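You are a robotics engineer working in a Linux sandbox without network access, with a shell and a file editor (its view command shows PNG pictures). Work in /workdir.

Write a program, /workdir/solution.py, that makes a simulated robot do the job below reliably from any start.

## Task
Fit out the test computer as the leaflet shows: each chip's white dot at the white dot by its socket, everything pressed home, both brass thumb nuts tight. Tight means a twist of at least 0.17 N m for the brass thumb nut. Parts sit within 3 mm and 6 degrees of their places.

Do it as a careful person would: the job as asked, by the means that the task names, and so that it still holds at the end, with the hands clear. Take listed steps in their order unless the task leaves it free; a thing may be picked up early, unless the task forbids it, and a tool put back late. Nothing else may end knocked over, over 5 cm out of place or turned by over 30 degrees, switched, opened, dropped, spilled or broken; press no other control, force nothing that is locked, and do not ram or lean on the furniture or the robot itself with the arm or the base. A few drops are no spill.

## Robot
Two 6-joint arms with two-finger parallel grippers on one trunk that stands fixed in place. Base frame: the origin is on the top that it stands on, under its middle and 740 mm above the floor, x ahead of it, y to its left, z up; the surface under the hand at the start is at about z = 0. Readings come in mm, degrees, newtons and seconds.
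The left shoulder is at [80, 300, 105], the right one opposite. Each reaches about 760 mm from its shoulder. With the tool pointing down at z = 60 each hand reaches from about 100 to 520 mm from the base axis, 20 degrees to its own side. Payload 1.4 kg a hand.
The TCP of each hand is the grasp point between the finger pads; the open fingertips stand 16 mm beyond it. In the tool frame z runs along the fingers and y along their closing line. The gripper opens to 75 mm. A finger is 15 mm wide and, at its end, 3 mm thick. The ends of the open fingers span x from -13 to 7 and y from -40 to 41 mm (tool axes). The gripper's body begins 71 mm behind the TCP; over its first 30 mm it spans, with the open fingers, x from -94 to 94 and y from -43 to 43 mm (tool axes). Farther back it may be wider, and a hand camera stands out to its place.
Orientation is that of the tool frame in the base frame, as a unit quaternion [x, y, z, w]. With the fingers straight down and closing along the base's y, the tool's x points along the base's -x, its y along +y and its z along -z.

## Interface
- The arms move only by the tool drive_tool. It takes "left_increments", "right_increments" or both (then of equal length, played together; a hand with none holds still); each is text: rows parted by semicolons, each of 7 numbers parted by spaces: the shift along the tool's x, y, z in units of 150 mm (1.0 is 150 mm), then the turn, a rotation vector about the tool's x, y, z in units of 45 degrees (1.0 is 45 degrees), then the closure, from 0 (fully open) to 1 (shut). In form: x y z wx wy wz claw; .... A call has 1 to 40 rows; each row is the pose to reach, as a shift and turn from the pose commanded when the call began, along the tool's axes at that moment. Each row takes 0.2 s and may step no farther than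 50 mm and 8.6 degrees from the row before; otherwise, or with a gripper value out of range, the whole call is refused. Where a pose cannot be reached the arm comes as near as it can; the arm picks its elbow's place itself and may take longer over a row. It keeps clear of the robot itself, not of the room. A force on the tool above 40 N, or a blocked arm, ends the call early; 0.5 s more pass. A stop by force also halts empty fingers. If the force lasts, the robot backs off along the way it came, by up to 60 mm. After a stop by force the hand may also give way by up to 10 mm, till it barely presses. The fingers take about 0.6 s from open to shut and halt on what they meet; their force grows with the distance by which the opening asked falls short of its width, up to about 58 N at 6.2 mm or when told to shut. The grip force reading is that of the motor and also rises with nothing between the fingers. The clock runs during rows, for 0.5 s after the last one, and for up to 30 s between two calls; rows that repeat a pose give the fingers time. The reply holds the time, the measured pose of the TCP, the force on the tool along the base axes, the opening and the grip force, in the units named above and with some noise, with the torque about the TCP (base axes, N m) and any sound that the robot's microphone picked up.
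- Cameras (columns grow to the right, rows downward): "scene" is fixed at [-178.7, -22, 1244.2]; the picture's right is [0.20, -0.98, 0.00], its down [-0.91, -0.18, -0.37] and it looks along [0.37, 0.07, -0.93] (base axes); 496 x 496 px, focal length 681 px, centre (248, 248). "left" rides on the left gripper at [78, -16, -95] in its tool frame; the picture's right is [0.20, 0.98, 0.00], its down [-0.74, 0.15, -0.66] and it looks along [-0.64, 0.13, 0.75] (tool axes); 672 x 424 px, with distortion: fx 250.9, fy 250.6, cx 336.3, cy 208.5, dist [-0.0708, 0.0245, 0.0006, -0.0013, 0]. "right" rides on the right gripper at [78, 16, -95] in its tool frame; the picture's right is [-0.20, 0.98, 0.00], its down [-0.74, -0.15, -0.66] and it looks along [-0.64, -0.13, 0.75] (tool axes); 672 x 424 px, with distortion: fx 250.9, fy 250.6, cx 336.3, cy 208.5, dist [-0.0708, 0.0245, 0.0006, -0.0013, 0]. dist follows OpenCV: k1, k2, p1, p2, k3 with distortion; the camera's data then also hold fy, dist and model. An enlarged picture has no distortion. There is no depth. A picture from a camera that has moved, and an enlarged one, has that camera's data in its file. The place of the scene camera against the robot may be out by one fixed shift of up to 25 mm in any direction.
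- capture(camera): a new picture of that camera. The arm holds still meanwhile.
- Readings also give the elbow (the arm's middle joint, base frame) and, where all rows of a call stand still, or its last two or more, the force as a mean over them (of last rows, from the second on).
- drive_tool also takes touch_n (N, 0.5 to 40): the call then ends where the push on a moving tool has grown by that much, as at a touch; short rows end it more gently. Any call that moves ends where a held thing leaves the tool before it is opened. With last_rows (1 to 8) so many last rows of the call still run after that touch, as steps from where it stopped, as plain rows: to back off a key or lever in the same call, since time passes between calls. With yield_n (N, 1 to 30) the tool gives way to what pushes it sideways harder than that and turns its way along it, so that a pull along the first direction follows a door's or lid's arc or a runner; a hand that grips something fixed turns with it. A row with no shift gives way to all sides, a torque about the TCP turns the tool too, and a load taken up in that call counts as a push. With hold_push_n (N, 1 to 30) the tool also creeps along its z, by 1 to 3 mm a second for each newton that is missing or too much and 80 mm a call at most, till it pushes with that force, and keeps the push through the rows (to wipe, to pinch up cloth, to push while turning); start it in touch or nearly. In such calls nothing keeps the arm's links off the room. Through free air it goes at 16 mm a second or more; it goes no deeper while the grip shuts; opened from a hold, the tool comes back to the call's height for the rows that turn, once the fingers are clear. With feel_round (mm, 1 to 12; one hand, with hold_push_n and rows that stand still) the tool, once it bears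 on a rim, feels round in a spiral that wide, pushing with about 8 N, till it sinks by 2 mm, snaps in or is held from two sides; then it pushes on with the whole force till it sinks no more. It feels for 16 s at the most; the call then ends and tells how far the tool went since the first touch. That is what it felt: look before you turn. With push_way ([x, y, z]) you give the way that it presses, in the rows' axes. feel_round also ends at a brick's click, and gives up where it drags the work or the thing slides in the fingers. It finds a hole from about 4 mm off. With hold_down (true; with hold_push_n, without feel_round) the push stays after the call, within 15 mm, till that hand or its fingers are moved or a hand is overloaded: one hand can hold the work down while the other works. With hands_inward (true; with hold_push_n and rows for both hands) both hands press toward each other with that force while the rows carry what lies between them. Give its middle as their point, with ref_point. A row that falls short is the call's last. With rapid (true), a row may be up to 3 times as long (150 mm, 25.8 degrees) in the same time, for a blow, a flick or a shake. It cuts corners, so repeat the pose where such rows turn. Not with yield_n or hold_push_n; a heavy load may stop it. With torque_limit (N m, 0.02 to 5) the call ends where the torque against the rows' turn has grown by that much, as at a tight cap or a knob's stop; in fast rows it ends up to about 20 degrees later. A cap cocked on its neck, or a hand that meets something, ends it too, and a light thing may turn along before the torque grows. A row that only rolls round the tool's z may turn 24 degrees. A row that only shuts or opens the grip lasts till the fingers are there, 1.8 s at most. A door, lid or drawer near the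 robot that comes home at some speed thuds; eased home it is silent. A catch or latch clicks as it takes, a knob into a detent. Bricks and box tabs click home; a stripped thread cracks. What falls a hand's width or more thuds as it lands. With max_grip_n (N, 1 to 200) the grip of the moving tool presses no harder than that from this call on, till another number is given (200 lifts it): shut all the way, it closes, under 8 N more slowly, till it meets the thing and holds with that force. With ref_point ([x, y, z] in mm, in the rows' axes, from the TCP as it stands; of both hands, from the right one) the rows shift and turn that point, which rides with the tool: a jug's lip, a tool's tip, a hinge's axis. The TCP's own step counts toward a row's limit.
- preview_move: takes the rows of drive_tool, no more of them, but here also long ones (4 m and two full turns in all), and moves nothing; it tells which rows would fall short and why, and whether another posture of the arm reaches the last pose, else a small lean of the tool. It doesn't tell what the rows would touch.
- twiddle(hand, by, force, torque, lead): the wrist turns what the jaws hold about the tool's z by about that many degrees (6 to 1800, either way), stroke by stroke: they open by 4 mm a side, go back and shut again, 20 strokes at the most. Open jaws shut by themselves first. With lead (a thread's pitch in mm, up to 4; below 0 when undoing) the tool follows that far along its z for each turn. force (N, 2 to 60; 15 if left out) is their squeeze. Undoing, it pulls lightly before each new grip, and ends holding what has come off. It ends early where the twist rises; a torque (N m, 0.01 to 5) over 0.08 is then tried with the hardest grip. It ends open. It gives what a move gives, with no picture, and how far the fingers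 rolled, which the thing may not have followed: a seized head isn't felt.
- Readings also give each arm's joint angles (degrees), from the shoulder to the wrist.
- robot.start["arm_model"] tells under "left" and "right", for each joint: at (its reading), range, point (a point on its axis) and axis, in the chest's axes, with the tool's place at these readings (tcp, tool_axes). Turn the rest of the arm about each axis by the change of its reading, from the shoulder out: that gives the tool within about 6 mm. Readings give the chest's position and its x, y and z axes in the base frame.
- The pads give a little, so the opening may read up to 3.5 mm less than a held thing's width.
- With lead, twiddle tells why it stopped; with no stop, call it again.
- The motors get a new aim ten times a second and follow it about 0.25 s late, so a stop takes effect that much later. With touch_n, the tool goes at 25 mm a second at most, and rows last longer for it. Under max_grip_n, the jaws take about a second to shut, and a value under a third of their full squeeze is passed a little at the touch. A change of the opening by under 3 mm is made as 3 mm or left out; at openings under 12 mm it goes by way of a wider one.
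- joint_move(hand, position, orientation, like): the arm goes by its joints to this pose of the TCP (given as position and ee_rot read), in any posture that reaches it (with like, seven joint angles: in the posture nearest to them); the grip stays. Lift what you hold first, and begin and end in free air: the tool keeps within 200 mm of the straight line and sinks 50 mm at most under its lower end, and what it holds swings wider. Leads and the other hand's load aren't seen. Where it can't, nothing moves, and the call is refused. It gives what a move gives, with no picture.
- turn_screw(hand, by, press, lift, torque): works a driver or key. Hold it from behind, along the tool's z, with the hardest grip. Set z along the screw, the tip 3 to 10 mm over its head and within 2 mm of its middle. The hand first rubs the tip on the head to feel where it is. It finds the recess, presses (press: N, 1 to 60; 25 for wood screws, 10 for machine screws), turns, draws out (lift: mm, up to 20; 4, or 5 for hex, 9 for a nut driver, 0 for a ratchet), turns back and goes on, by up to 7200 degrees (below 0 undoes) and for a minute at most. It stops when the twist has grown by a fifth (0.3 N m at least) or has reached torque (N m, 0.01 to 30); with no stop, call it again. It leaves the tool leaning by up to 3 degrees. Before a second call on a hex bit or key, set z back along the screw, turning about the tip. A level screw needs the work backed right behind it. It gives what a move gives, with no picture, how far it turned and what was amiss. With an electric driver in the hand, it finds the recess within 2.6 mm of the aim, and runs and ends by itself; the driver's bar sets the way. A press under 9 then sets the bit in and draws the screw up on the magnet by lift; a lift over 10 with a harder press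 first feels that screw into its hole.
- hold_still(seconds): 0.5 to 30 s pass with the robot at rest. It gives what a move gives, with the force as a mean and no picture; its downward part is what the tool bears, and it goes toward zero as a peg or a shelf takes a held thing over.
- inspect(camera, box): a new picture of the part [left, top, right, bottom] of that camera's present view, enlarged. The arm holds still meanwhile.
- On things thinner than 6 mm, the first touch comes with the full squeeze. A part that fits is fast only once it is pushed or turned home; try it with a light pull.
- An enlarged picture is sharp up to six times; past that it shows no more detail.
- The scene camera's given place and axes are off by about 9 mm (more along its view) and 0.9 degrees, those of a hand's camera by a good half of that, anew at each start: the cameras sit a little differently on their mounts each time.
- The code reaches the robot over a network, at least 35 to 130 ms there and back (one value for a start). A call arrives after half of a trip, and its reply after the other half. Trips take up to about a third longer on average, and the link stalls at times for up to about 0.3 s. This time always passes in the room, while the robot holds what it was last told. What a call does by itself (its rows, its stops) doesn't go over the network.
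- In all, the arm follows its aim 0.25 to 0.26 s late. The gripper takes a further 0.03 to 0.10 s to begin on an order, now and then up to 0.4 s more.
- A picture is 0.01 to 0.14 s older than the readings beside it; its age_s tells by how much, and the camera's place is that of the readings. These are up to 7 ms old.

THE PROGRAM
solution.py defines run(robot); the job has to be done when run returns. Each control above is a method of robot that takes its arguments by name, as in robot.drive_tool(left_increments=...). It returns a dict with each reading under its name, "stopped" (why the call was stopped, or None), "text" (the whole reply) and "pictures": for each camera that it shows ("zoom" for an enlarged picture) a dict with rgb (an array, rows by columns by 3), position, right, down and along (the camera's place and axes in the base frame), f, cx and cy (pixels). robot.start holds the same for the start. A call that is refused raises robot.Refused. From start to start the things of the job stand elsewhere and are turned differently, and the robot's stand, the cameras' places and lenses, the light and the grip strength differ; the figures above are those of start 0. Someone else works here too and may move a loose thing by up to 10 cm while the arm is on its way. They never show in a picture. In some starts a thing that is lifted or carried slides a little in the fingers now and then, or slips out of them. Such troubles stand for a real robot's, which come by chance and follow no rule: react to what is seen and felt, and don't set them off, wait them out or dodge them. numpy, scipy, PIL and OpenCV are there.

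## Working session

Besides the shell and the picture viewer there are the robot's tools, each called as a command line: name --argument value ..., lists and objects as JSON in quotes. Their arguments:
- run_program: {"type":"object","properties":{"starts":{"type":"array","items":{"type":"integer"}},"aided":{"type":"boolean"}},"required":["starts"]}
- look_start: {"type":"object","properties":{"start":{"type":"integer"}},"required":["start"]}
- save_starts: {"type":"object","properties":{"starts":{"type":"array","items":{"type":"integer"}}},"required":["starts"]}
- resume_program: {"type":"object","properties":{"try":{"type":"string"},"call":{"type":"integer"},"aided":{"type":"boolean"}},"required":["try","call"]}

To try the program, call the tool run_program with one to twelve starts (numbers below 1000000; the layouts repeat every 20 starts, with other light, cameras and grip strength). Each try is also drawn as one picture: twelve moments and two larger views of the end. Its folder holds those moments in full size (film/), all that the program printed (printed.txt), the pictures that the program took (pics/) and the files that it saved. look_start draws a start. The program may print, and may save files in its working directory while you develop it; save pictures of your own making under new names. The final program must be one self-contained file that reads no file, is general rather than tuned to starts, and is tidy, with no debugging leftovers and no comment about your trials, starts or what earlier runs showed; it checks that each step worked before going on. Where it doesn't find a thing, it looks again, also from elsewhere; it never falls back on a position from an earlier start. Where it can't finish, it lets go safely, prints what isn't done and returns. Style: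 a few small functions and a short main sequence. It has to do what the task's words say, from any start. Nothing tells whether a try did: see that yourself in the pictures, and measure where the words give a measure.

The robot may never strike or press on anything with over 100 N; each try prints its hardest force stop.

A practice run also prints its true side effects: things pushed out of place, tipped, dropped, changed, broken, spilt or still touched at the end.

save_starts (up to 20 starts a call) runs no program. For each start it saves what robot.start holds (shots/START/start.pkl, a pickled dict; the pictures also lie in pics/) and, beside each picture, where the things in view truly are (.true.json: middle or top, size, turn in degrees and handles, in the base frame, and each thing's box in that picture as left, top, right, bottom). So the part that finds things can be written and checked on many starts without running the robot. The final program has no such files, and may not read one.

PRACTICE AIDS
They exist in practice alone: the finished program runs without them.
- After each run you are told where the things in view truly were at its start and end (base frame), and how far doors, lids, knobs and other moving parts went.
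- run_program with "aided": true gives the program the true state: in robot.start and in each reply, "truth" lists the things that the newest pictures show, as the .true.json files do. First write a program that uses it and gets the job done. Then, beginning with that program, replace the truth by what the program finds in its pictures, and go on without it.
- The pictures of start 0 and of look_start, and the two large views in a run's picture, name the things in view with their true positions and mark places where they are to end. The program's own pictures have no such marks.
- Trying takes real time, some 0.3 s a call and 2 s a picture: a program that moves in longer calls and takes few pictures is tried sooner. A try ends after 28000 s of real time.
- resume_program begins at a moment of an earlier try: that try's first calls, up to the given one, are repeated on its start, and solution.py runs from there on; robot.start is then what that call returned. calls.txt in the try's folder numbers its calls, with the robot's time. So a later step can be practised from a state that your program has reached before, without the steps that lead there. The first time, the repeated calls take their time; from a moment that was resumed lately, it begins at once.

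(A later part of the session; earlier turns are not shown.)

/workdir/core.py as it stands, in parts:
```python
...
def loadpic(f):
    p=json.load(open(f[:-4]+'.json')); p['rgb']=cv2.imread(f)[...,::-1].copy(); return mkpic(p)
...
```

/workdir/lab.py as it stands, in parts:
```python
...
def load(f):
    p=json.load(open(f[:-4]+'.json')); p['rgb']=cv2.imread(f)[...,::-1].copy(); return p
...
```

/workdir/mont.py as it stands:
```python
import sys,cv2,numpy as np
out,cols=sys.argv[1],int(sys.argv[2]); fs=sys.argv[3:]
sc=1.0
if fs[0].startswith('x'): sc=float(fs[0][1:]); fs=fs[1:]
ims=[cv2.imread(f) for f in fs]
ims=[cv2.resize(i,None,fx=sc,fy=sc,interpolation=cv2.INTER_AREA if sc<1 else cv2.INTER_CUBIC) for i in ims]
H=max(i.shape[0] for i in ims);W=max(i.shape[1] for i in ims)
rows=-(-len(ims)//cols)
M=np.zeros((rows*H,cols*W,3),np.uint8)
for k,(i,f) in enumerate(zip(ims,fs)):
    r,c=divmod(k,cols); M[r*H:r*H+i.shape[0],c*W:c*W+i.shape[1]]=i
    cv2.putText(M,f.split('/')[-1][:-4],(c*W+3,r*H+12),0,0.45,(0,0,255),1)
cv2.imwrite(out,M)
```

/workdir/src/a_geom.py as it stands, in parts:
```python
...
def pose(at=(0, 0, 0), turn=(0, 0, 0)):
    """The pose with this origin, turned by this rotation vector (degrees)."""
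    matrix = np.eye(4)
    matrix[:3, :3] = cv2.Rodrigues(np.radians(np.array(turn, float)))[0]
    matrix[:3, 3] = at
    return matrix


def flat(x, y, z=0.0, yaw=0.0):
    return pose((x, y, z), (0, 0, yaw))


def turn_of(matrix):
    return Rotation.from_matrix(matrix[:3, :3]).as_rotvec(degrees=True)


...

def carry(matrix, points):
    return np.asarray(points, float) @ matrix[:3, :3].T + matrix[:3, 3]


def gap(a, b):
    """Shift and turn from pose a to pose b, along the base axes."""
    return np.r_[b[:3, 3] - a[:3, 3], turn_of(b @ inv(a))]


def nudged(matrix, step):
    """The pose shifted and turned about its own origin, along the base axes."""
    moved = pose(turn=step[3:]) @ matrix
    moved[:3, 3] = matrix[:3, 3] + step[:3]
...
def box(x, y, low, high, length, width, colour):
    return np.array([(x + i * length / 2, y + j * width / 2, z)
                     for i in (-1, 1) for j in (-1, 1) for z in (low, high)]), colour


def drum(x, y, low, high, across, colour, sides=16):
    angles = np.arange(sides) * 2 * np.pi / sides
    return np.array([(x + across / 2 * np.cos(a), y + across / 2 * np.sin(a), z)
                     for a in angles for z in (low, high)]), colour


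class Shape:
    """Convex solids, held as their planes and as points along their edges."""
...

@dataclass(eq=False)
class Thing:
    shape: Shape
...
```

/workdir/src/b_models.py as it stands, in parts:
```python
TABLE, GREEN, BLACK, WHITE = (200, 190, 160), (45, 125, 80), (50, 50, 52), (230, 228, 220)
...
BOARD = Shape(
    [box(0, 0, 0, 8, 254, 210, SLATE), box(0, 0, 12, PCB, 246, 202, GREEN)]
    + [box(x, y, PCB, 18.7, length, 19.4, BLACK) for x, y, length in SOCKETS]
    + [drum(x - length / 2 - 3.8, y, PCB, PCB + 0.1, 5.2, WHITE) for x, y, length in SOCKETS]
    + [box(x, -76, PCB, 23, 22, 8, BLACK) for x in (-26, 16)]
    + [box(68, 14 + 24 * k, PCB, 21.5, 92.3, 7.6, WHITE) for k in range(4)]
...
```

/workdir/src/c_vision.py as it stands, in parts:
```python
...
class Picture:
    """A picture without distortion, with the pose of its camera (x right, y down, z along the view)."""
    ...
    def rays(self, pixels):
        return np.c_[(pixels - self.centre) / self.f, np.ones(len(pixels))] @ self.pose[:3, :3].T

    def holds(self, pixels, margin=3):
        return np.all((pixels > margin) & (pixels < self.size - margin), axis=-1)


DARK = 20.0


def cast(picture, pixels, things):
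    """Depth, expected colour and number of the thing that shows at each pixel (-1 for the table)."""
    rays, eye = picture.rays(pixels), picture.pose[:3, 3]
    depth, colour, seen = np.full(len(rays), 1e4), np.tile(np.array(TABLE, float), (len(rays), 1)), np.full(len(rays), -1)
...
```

View /workdir/v/a.png

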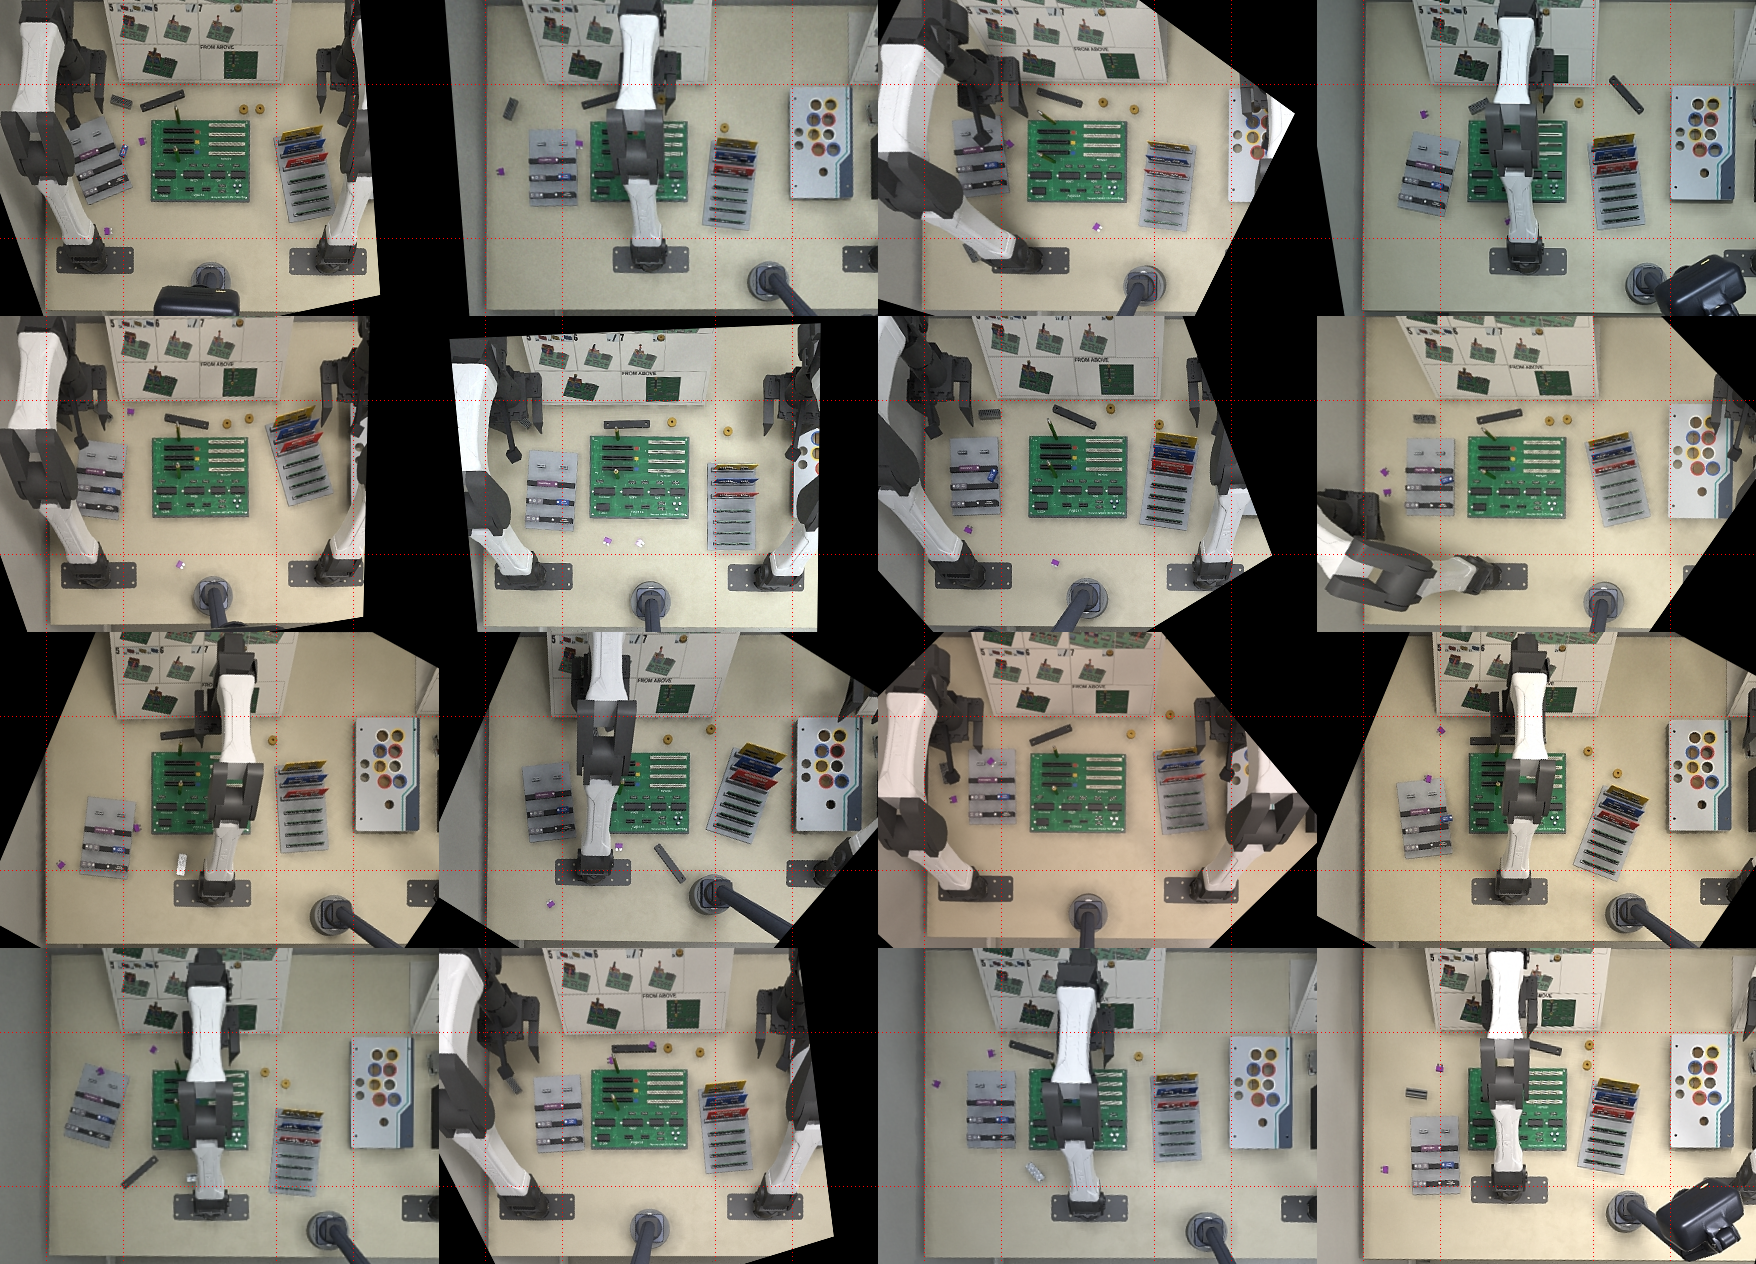

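```bash
cd /workdir; cat > t7.py <<'E'
from core import *
Bs=pickle.load(open('boards.pkl','rb'))
def ray(i,px):
    p=loadpic(f'shots/{i}/pics/000_scene.png'); p.pose=inv(Bs[i])@p.pose; d=p.rays(np.array([px],float))[0]; return p.pose[:3,3],d/norm(d)
def tri(L):
    A=0;b=0
    for i,px in L:
        o,d=ray(i,px); M=np.eye(3)-np.outer(d,d); A=A+M;b=b+M@o
    return np.linalg.solve(A,b)
print(tri([(0,(195,5)),(3,(100,79)),(15,(169,51)),(8,(339,51))]),tri([(0,(432,43)),(3,(278,79)),(15,(324,58)),(8,(479,190))]))
for i,px in ((0,(85,445)),(0,(75,490)),(3,(72,430)),(6,(92,450)),(15,(145,380))):
    o,d=ray(i,px); print(o+d*(-740-o[2])/d[2])
# neighbour panel corner
print(tri([(3,((1321-1071)/.72,139/.72)),(1,((598-357)/.72,121/.72)),(10,(220/.72,(770-714)/.72)),(8,((1370-1071)/.72,(608-357)/.72))]))
print(tri([(3,((1328-1071)/.72,211/.72)),(1,((610-357)/.72,194/.72)),(10,(274/.72,(843-714)/.72)),(8,((1304-1071)/.72,(669-357)/.72))]))
for i in (0,3,9,2): print(ray(i,(0,0))[0], carry(inv(Bs[i]),[0,0,0]))
E
python3 t7.py; python3 mont.py v/a.png 2 x1.6 shots/9/pics/000_scene.png runs/008_start9/pics/$(ls runs/008_start9/pics | grep zoom.png | head -1)
```

```text
[-218.45  366.95  246.38] [205.93 340.99 281.84]
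[-429.16 -369.71 -740.  ]
[-421.46 -489.93 -740.  ]
[-499.85 -348.11 -740.  ]
[-441.32 -654.74 -740.  ]
[-447.33 -711.7  -740.  ]
[372.08 137.56  97.67]
[ 386.14 -119.96   75.31]
[  59.32 -472.64 1244.26] [  36.22 -294.33    0.02]
[ 117.85 -556.78 1347.81] [ 320.48 -322.63   -0.03]
[ 1118.58 -1031.72   543.98] [  20.14 -312.71    0.05]
[ 390.47 -225.53  989.52] [ 201.94 -300.56    0.02]
```

View /workdir/v/a.png

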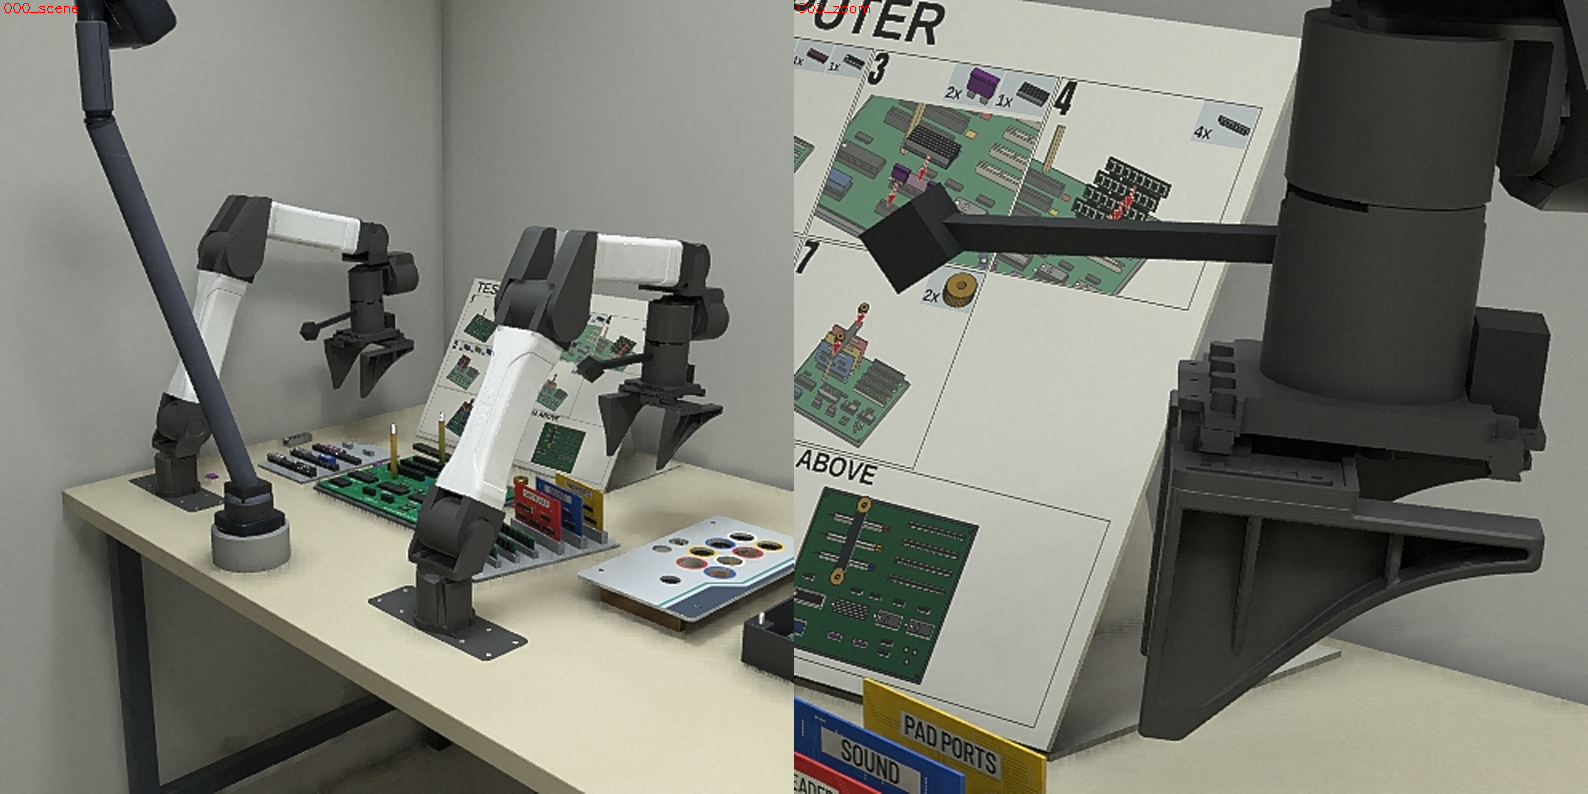

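```bash
cd /workdir; python3 - <<'E'
s=open('src/a_geom.py').read()
s=s.replace('''def carry(matrix, points):
    return np.asarray(points, float) @ matrix[:3, :3].T + matrix[:3, 3]
''','''def carry(matrix, points):
    return np.asarray(points, float) @ matrix[:3, :3].T + matrix[:3, 3]


def between(a, b, share):
    step = inv(a) @ b
    return a @ pose(share * step[:3, 3], share * turn_of(step))


def raised(matrix, height):
    return flat(0, 0, height) @ matrix
''')
s=s.replace('''@dataclass(eq=False)
class Thing:''','''def skin(solids, spacing):
    """Points all over these solids, about that far apart."""
    points = []
    for corners, _ in solids:
        for a, b, c in corners[ConvexHull(corners).simplices]:
            count = int(2 * max(norm(b - a), norm(c - a), norm(c - b)) / spacing) + 1
            points += [a + ((b - a) * i + (c - a) * j) / count for i in range(count + 1) for j in range(count + 1 - i)]
    points = np.array(points)
    return points[np.unique(np.rint(points / spacing), axis=0, return_index=True)[1]]


@dataclass(eq=False)
class Thing:''')
open('src/a_geom.py','w').write(s)
E
cat >> src/b_models.py <<'E'

WALL, LEAFLET, NEIGHBOUR = -420, 203, 385
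ROOM = Shape([box(WALL - 200, 0, -1, 900, 400, 1600, WHITE), box(NEIGHBOUR + 300, 30, 0, 55, 600, 400, WHITE)]
             + [box(0, LEAFLET + 200 + 10 * k, 0, 19 * (k + 1), 440, 400, WHITE) for k in range(15)], 100)
STANDS = Shape([drum(0, 0, 0, 900, 100, BLACK)] + [box(58, y, 0, 3, 72, 200, BLACK) for y in (-300, 300)]
               + [drum(60, y, 0, 140, 84, BLACK) for y in (-300, 300)], 100)

# Cuts through a finger, from its tip up: z, front and back x, inner y, outer y at the front and at the back.
FINGER_CUTS = [(16, 7, -5.1, 0, 2.9, 2.3), (-10.6, 6.8, -28.4, 0.8, 7.7, 2.3),
               (-49.9, 6.8, -63.9, 3.3, 24, 24), (-60, 5.1, -97, 4.7, 24.1, 24.1)]


def finger(side):
    cuts = [[(front, side * inner, z), (back, side * inner, z), (front, side * thick, z), (back, side * thin, z)]
            for z, front, back, inner, thick, thin in FINGER_CUTS]
    return [(np.array(low + high), BLACK) for low, high in zip(cuts, cuts[1:])]


PALM = [box(-42, 0, -100, -66, 106, 92, BLACK)]
WRIST = [drum(-44, 0, -170, -100, 60, BLACK, 8), box(40, 0, -126, -112, 110, 44, BLACK), box(86, 0, -127, -94, 32, 56, BLACK)]
FINGERS = {side: Shape(finger(side)) for side in (-1, 1)}
PALM_SHAPE = Shape(PALM, 20)
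E
cat > src/d_arm.py <<'E'


# ---------------------------------------------------------------- the arms

class Trouble(Exception):
    """A step did not work."""


SHOULDER, UPPER_ARM, FOREARM, ELBOW_BEND, WRIST_DROP, HAND = (20, 105), 264.0, 252.3, 13.72, 73.9, (44.05, 0, 166.1)
JOINTS = [0, 1, 3, 4, 5, 6]
OPENING = 75.0


class Arm:
    """An arm with its hand camera. Poses that go in and out are true ones, as far as it is calibrated."""

    def __init__(self, robot, side):
        self.robot, self.side = robot, side
        model = robot.start["arm_model"][side]
        self.foot = complex(*model["point"][0][:2])
        self.limits = np.array(model["range"])[JOINTS]
        self.offsets, self.camera_error, self.calibrated = np.zeros(6), np.eye(4), False
        self.opening, self.held, self.lag = OPENING, None, np.zeros(6)
        self.read(robot.start)
        self.told = self.forward(self.joints)
        self.lens = Picture(robot.start["pictures"][side])
        self.nominal_mount = inv(self.told) @ self.lens.pose

    def links(self, joints):
        """Elbow, wrist and centre of the hand's joints, for each set of joint angles."""
        swing, upper, fore, pitch = np.radians(np.moveaxis(joints, -1, 0)[:4])
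        spans = [UPPER_ARM * np.exp(1j * upper), FOREARM * np.exp(1j * (upper + fore - np.radians(ELBOW_BEND))),
                 WRIST_DROP * np.exp(1j * (upper + fore + pitch))]
        plane = SHOULDER[1] + 1j * SHOULDER[0] + np.cumsum(spans, 0)
        ground = self.foot + plane.imag * np.exp(-1j * swing)
        return np.stack([ground.real, ground.imag, plane.real], -1)

    def forward(self, joints):
        q = np.reshape(joints, (-1, 6))
        turn = (Rotation.from_euler("ZY", np.c_[-q[:, 0], q[:, 1:4].sum(1)], degrees=True)
                * Rotation.from_euler("XZ", np.c_[90 - q[:, 4], -q[:, 5]], degrees=True))
        tools = np.tile(np.eye(4), (len(q), 1, 1))
        tools[:, :3, :3], tools[:, :3, 3] = turn.as_matrix(), self.links(q)[2] + turn.apply(HAND)
        return tools.reshape(np.shape(joints)[:-1] + (4, 4))

    def inverse(self, tools):
        """Joint angles for each tool pose; NaN where it is too far away."""
        t = np.reshape(tools, (-1, 4, 4))
        centre = t[:, :3, 3] - t[:, :3, :3] @ HAND
        ground = centre[:, 0] + 1j * centre[:, 1] - self.foot
        turn = Rotation.from_rotvec(np.outer(-np.angle(ground), (0, 0, 1))) * Rotation.from_matrix(t[:, :3, :3])
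        pitch, yaw, roll = turn.as_euler("YXZ").T
        pitch %= 2 * np.pi
        span = centre[:, 2] - SHOULDER[1] + 1j * (abs(ground) - SHOULDER[0]) - WRIST_DROP * np.exp(1j * pitch)
        with np.errstate(invalid="ignore"):
            bend = np.arccos((abs(span) ** 2 - UPPER_ARM ** 2 - FOREARM ** 2) / (2 * UPPER_ARM * FOREARM))
            upper = np.angle(span / (UPPER_ARM + FOREARM * np.exp(1j * bend)))
        q = np.degrees([-np.angle(ground), upper, bend, pitch - upper - bend, -yaw, -roll]).T
        return (q + (0, 0, ELBOW_BEND, -ELBOW_BEND, 90, 0)).reshape(np.shape(tools)[:-2] + (6,))

    def slack(self, joints):
        """Degrees left to the nearest limit, for true joint angles."""
        read = joints - self.offsets
        left = np.minimum(read - self.limits[:, 0], self.limits[:, 1] - read).min(-1)
        return np.nan_to_num(np.minimum(left, joints[..., 2] - 2 * ELBOW_BEND), nan=-90)

    @property
    def tool(self):
        return self.forward(self.joints + self.offsets)

    @property
    def mount(self):
        return self.nominal_mount @ self.camera_error

    def read(self, reply):
        tool = pose(reply[f"{self.side}_position"], Rotation.from_quat(reply[f"{self.side}_ee_rot"]).as_rotvec(degrees=True))
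        self.joints, self.width = self.inverse(tool), reply[f"{self.side}_grip_width"]
        self.force, self.reply = np.array(reply[f"{self.side}_force"]), reply

    def drive(self, path, **options):
        """Plays a path of joint angles, as the motors read them. Tells whether it ran to its end."""
        tools = self.forward(np.array(path))
        for first in range(0, len(tools), 40):
            steps = inv(self.told) @ tools[first:first + 40]
            rows = [np.r_[step[:3, 3] / 150, turn_of(step) / 45, 1 - self.opening / OPENING] for step in steps]
            text = ";".join(" ".join(f"{value:.5f}" for value in row) for row in rows)
            self.read(self.robot.drive_tool(**{f"{self.side}_increments": text}, **options))
            self.told = self.told @ steps[-1]
            if self.reply["stopped"] or "out of reach" in self.reply["text"]:
                self.told = self.forward(self.joints)
                return False
        return True

    def sweep(self, stops, stride=35.0):
        """Rows that go by the joints from the present command through these stops, with a pause at each."""
        path = [self.inverse(self.told)]
        for stop in stops:
            for count in itertools.count(1):
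                rows = np.linspace(path[-1], stop, count + 1)
                tools = self.forward(rows)
                turns = Rotation.from_matrix((inv(tools[:-1]) @ tools[1:])[:, :3, :3]).magnitude()
                if norm(np.diff(tools[:, :3, 3], axis=0), axis=1).max() < stride and np.degrees(turns.max()) < 7.5:
                    break
            path += [*rows[1:], stop]
        return path[1:]

    def slide(self, shift, stride=4.0, **options):
        """Moves the command in a straight line by this shift."""
        count = int(norm(shift) / stride) + 1
        line = [pose(np.multiply(shift, k / count)) @ self.told for k in [*range(1, count + 1), count]]
        return self.drive(self.inverse(line), **options)

    def grip(self, opening, force=200):
        self.opening = float(np.clip(opening, 0, OPENING))
        self.drive([self.inverse(self.told)] * 6, max_grip_n=force)

    def settle(self, tool, within=0.3, tries=4):
        """Comes down onto a pose. Each joint always arrives from the same side, so its friction can be made up for."""
        goal = self.inverse(tool) - self.offsets
        rise = self.inverse(raised(tool, 4)) - self.offsets - goal
        run_up = np.where(abs(rise) > 0.05, np.sign(rise), 1) * np.maximum(abs(rise), RUN_UP)
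        for _ in range(tries):
            aim = goal + self.lag - np.sign(run_up) * FRICTION
            if not self.drive(self.sweep([aim + run_up]) + [aim + run_up * share for share in (0.6, 0.3, 0.1, 0, 0)]):
                raise Trouble("the hand met something")
            self.lag = np.clip(self.lag + goal - self.joints, -1.5, 1.5)
            if norm(gap(self.tool, tool) * (1, 1, 1, 1, 1, 1)) < within:
                return

    def look(self, points):
        """An enlarged picture of these points."""
        self.lens.pose = self.tool @ self.mount
        return self.true_view(self.robot.inspect(camera=self.side, box=self.lens.frame(points))["pictures"]["zoom"])

    def true_view(self, data):
        picture = Picture(data)
        picture.given = picture.pose
        picture.pose = self.tool @ inv(self.forward(self.joints)) @ picture.given @ self.camera_error
        return picture

    def fingers(self, tool):
        return [Thing(FINGERS[side], tool @ flat(0, side * max(0.495 * self.width - 0.08, 0))) for side in (-1, 1)]

    def hand(self, picture):
        tool = picture.pose @ inv(self.mount)
        return self.fingers(tool) + [Thing(PALM_SHAPE, tool)]


FRICTION = np.array([0.15, 0.4, 0.3, 0.25, 0.25, 0.2])
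RUN_UP = 2 * FRICTION + (0.3, 0.1, 0.1, 0.2, 0.2, 0.2)
E
python3 - <<'E'
s=open('/workdir/src/c_vision.py').read()
s=s.replace('''        return np.all((pixels > margin) & (pixels < self.size - margin), axis=-1)
''','''        return np.all((pixels > margin) & (pixels < self.size - margin), axis=-1)

    def frame(self, points):
        """A box of the picture's own proportions round these points."""
        pixels = np.clip(self.pixels(points), 0, self.size)
        span = self.size * np.clip(((np.ptp(pixels, axis=0) + 16) / self.size).max(), 1 / 6, 1)
        corner = np.clip((pixels.min(0) + pixels.max(0) - span) / 2, 0, self.size - span)
        return [int(value) for value in (*corner, *(corner + span))]
''')
open('/workdir/src/c_vision.py','w').write(s)
E
cat > src/e_plan.py <<'E'


# ---------------------------------------------------------------- keeping clear

MARGINS = np.array([1, 4, 12, 42])
MAP_CORNER, MAP_SIZE = np.array([-300, -700]), (1100, 1700)
TIP_SKIN = {side: skin(finger(side)[:1], 2) for side in (-1, 1)}
FINGER_SKIN = {side: skin(finger(side)[1:], 7) for side in (-1, 1)}
BODY_SKIN = skin(PALM + WRIST, 8)


class Relief:
    """The height of whatever stands on the table, widened by each of the margins."""

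    def __init__(self, things):
        solids = [carry(thing.pose, corners) for thing in things for corners in thing.shape.corners]
        heights = np.zeros(MAP_SIZE, np.float32)
        for corners in sorted(solids, key=lambda corners: corners[:, 2].max()):
            outline = cv2.convexHull(np.rint(16 * (corners[:, :2] - MAP_CORNER)[:, ::-1]).astype(np.int32))
            cv2.fillConvexPoly(heights, outline, corners[:, 2].max(), shift=4)
        self.maps = np.array([cv2.dilate(heights, np.ones((2 * m - 1,) * 2, np.uint8)) + m - 1 for m in MARGINS])

    def intrusion(self, points, level):
        """How deep the deepest of each set of points lies within the margin of that level."""
        x, y = np.moveaxis(np.clip(np.rint(points[..., :2] - MAP_CORNER).astype(int), 0, np.subtract(MAP_SIZE, 1)), -1, 0)
        return np.maximum(self.maps[level, x, y] - points[..., 2], 0).max(-1)


def intrusion(arm, joints, relief, opening, load=None, wide=False):
    """For each set of true joint angles: how deep hand, load or arm reach into the relief, or into the robot."""
    tools, (elbow, wrist, centre) = arm.forward(joints), arm.links(joints)
    tips, rest = (np.concatenate([part[side] + (0, side * opening / 2, 0) for side in (-1, 1)]) for part in (TIP_SKIN, FINGER_SKIN))
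    fine = tips if load is None else np.r_[tips, load]
    depth = 0
    for points, level in ((fine, 0), (np.r_[rest, BODY_SKIN], 1)):
        placed = points @ tools[:, :3, :3].transpose(0, 2, 1) + tools[:, None, :3, 3]
        depth = np.maximum(depth, relief.intrusion(placed, np.where(wide, 2, level)[..., None]))
    foot = np.array([arm.foot.real, arm.foot.imag, SHOULDER[1]])
    for share in np.linspace(0, 1, 6):
        depth = np.maximum(depth, 55 - norm(placed - (foot + share * (elbow - foot))[:, None], axis=2).min(1))
    motor = centre + np.cross(wrist - centre, np.cross(elbow - foot, (0, 0, 1)) / norm((elbow - foot)[:, :2], axis=1)[:, None]) * 0
    bones = np.stack([elbow + share * (wrist - elbow) for share in np.linspace(0, 1, 5)] + [centre, motor], 1)
    return np.maximum(depth, relief.intrusion(bones, 3))


def route(arm, goal, relief, load=None):
    """Stops, as true joint angles, on a clear way to the goal."""
    start = arm.joints + arm.offsets
    ends = arm.forward(np.array([start, goal]))

    def lifted(joints, height, fold):
        tool = raised(arm.forward(joints), height)
        higher = np.nan_to_num(arm.inverse(tool), nan=0) if height else joints
        higher = higher if np.isfinite(arm.inverse(tool)).all() else joints - (0, height / 8, 0, 0, 0, 0)
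        return np.clip(higher + fold * np.array([0, -1, 0.3, 0, 0, 0]), arm.limits[:, 0] + arm.offsets + 2, arm.limits[:, 1] + arm.offsets - 2)

    def fault(a, b):
        joints = np.linspace(a, b, int(abs(b - a).max() / 1.5) + 2)
        away = norm(arm.forward(joints)[:, None, :3, 3] - ends[:, :3, 3], axis=2).min(1)
        depth = intrusion(arm, joints, relief, max(arm.width, arm.opening), load, away > 45)
        return depth[away > 6].max(initial=0)

    ways = [[start, goal]]
    for first, last, fold in itertools.product((0, 25, 60, 110), (0, 25, 60, 110), (0, 12, 30)):
        out, back = lifted(start, first, 0), lifted(goal, last, 0)
        ways.append([start, out, lifted(out, 0, fold), lifted(back, 0, fold), back, goal])
    known, best = {}, (np.inf, None)
    for way in sorted(ways, key=lambda way: abs(np.diff(way, axis=0))[:, :4].max(1).sum()):
        way = [way[0]] + [b for a, b in zip(way, way[1:]) if abs(b - a).max() > 1e-6]
        worst = 0
        for a, b in zip(way, way[1:]):
            if (key := (*a, *b)) not in known:
                known[key] = fault(a, b)
            worst = max(worst, known[key])
            if worst >= best[0]:
                break
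        if worst < best[0]:
            best = worst, way[1:]
        if worst == 0:
            break
    if best[0] > 5:
        raise Trouble("there is no clear way")
    return best[1]


def viewpoints(arm, target, distances, relief):
    """True joint angles from which the camera sees the target above the fingers, and how steeply it then looks."""
    sight = arm.mount[:3, :3] @ (0, -0.25, 1)
    sight /= norm(sight)
    tools, steepness = [], []
    for bearing, dip, bank, distance in itertools.product(range(0, 360, 20), (40, 55, 70, 85), (-20, 0, 20), distances):
        tool = flat(0, 0, 0, bearing) @ pose(turn=(bank, 0, 0)) @ pose(turn=(0, 180 + dip - 63, 0))
        tool[:3, 3] = target - tool[:3, :3] @ (arm.mount[:3, 3] + distance * sight)
        tools.append(tool)
        steepness.append(-tool[2, :3] @ sight)
    joints = arm.inverse(np.array(tools))
    rows = np.flatnonzero(arm.slack(joints) > 4)
    rows = rows[intrusion(arm, joints[rows], relief, OPENING, wide=True) == 0] if len(rows) else rows
    return joints[rows], np.array(steepness)[rows]
E
sed -i 's/\[abc\]_\*/[a-z]_*/' core.py
cat > t8.py <<'E'
from core import *
class R: pass
r=R(); r.start=pickle.load(open('shots/6/start.pkl','rb')); A=Arm(r,'left'); print(A.joints,r.start['left_joint angles'],A.nominal_mount)
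q=np.random.uniform(A.limits[:,0],A.limits[:,1],(1000,6)); e=abs(A.inverse(A.forward(q))-q).max(1); print((e<1e-6).mean())
B=flat(323,36,0,-90); t=time.time(); rel=Relief([Thing(BOARD,B),Thing(ROOM,B),Thing(STANDS,np.eye(4))]); print(time.time()-t,len(BODY_SKIN),len(TIP_SKIN[1]),len(FINGER_SKIN[1]))
t=time.time(); J,s=viewpoints(A,B[:3,3],(180,260),rel); print(time.time()-t,len(J),J.min(0),J.max(0))
for g in J[::15]:
    t=time.time(); w=route(A,g,rel); print('%.2f'%(time.time()-t),len(w),g)
E
python3 t8.py
```

```text
[ 0.34 25.2  75.56 80.15 89.65  0.34] [0.4, 25.2, 0.0, 75.6, 80.1, 89.7, 0.3] [[  0.2   -0.74  -0.64  77.12]
 [  0.98   0.15   0.13 -16.37]
 [  0.    -0.66   0.75 -94.28]
 [  0.     0.     0.     1.  ]]
0.724
0.17241621017456055 1170 425 249
0.0905299186706543 99 [  21.99  -19.04   61.51   23.3    60.09 -109.24] [ 70.02  42.45 135.9   83.73 120.1  112.87]
0.13 2 [ 49.48 -17.06 126.72  40.65  95.31  52.18]
0.11 1 [50.76 24.27 72.74 83.09 98.   90.77]
0.35 2 [ 64.62  17.27 105.75  54.81 111.9  -95.8 ]
0.28 2 [ 46.35  22.84  89.74  65.16  82.33 -73.49]
0.06 1 [ 52.36  -7.38 114.97  52.12  97.2  -50.34]
0.06 1 [ 23.15   5.85 104.1   61.9   60.9  -30.63]
0.10 2 [ 56.72  28.2   85.22  64.37 111.37  14.89]
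```

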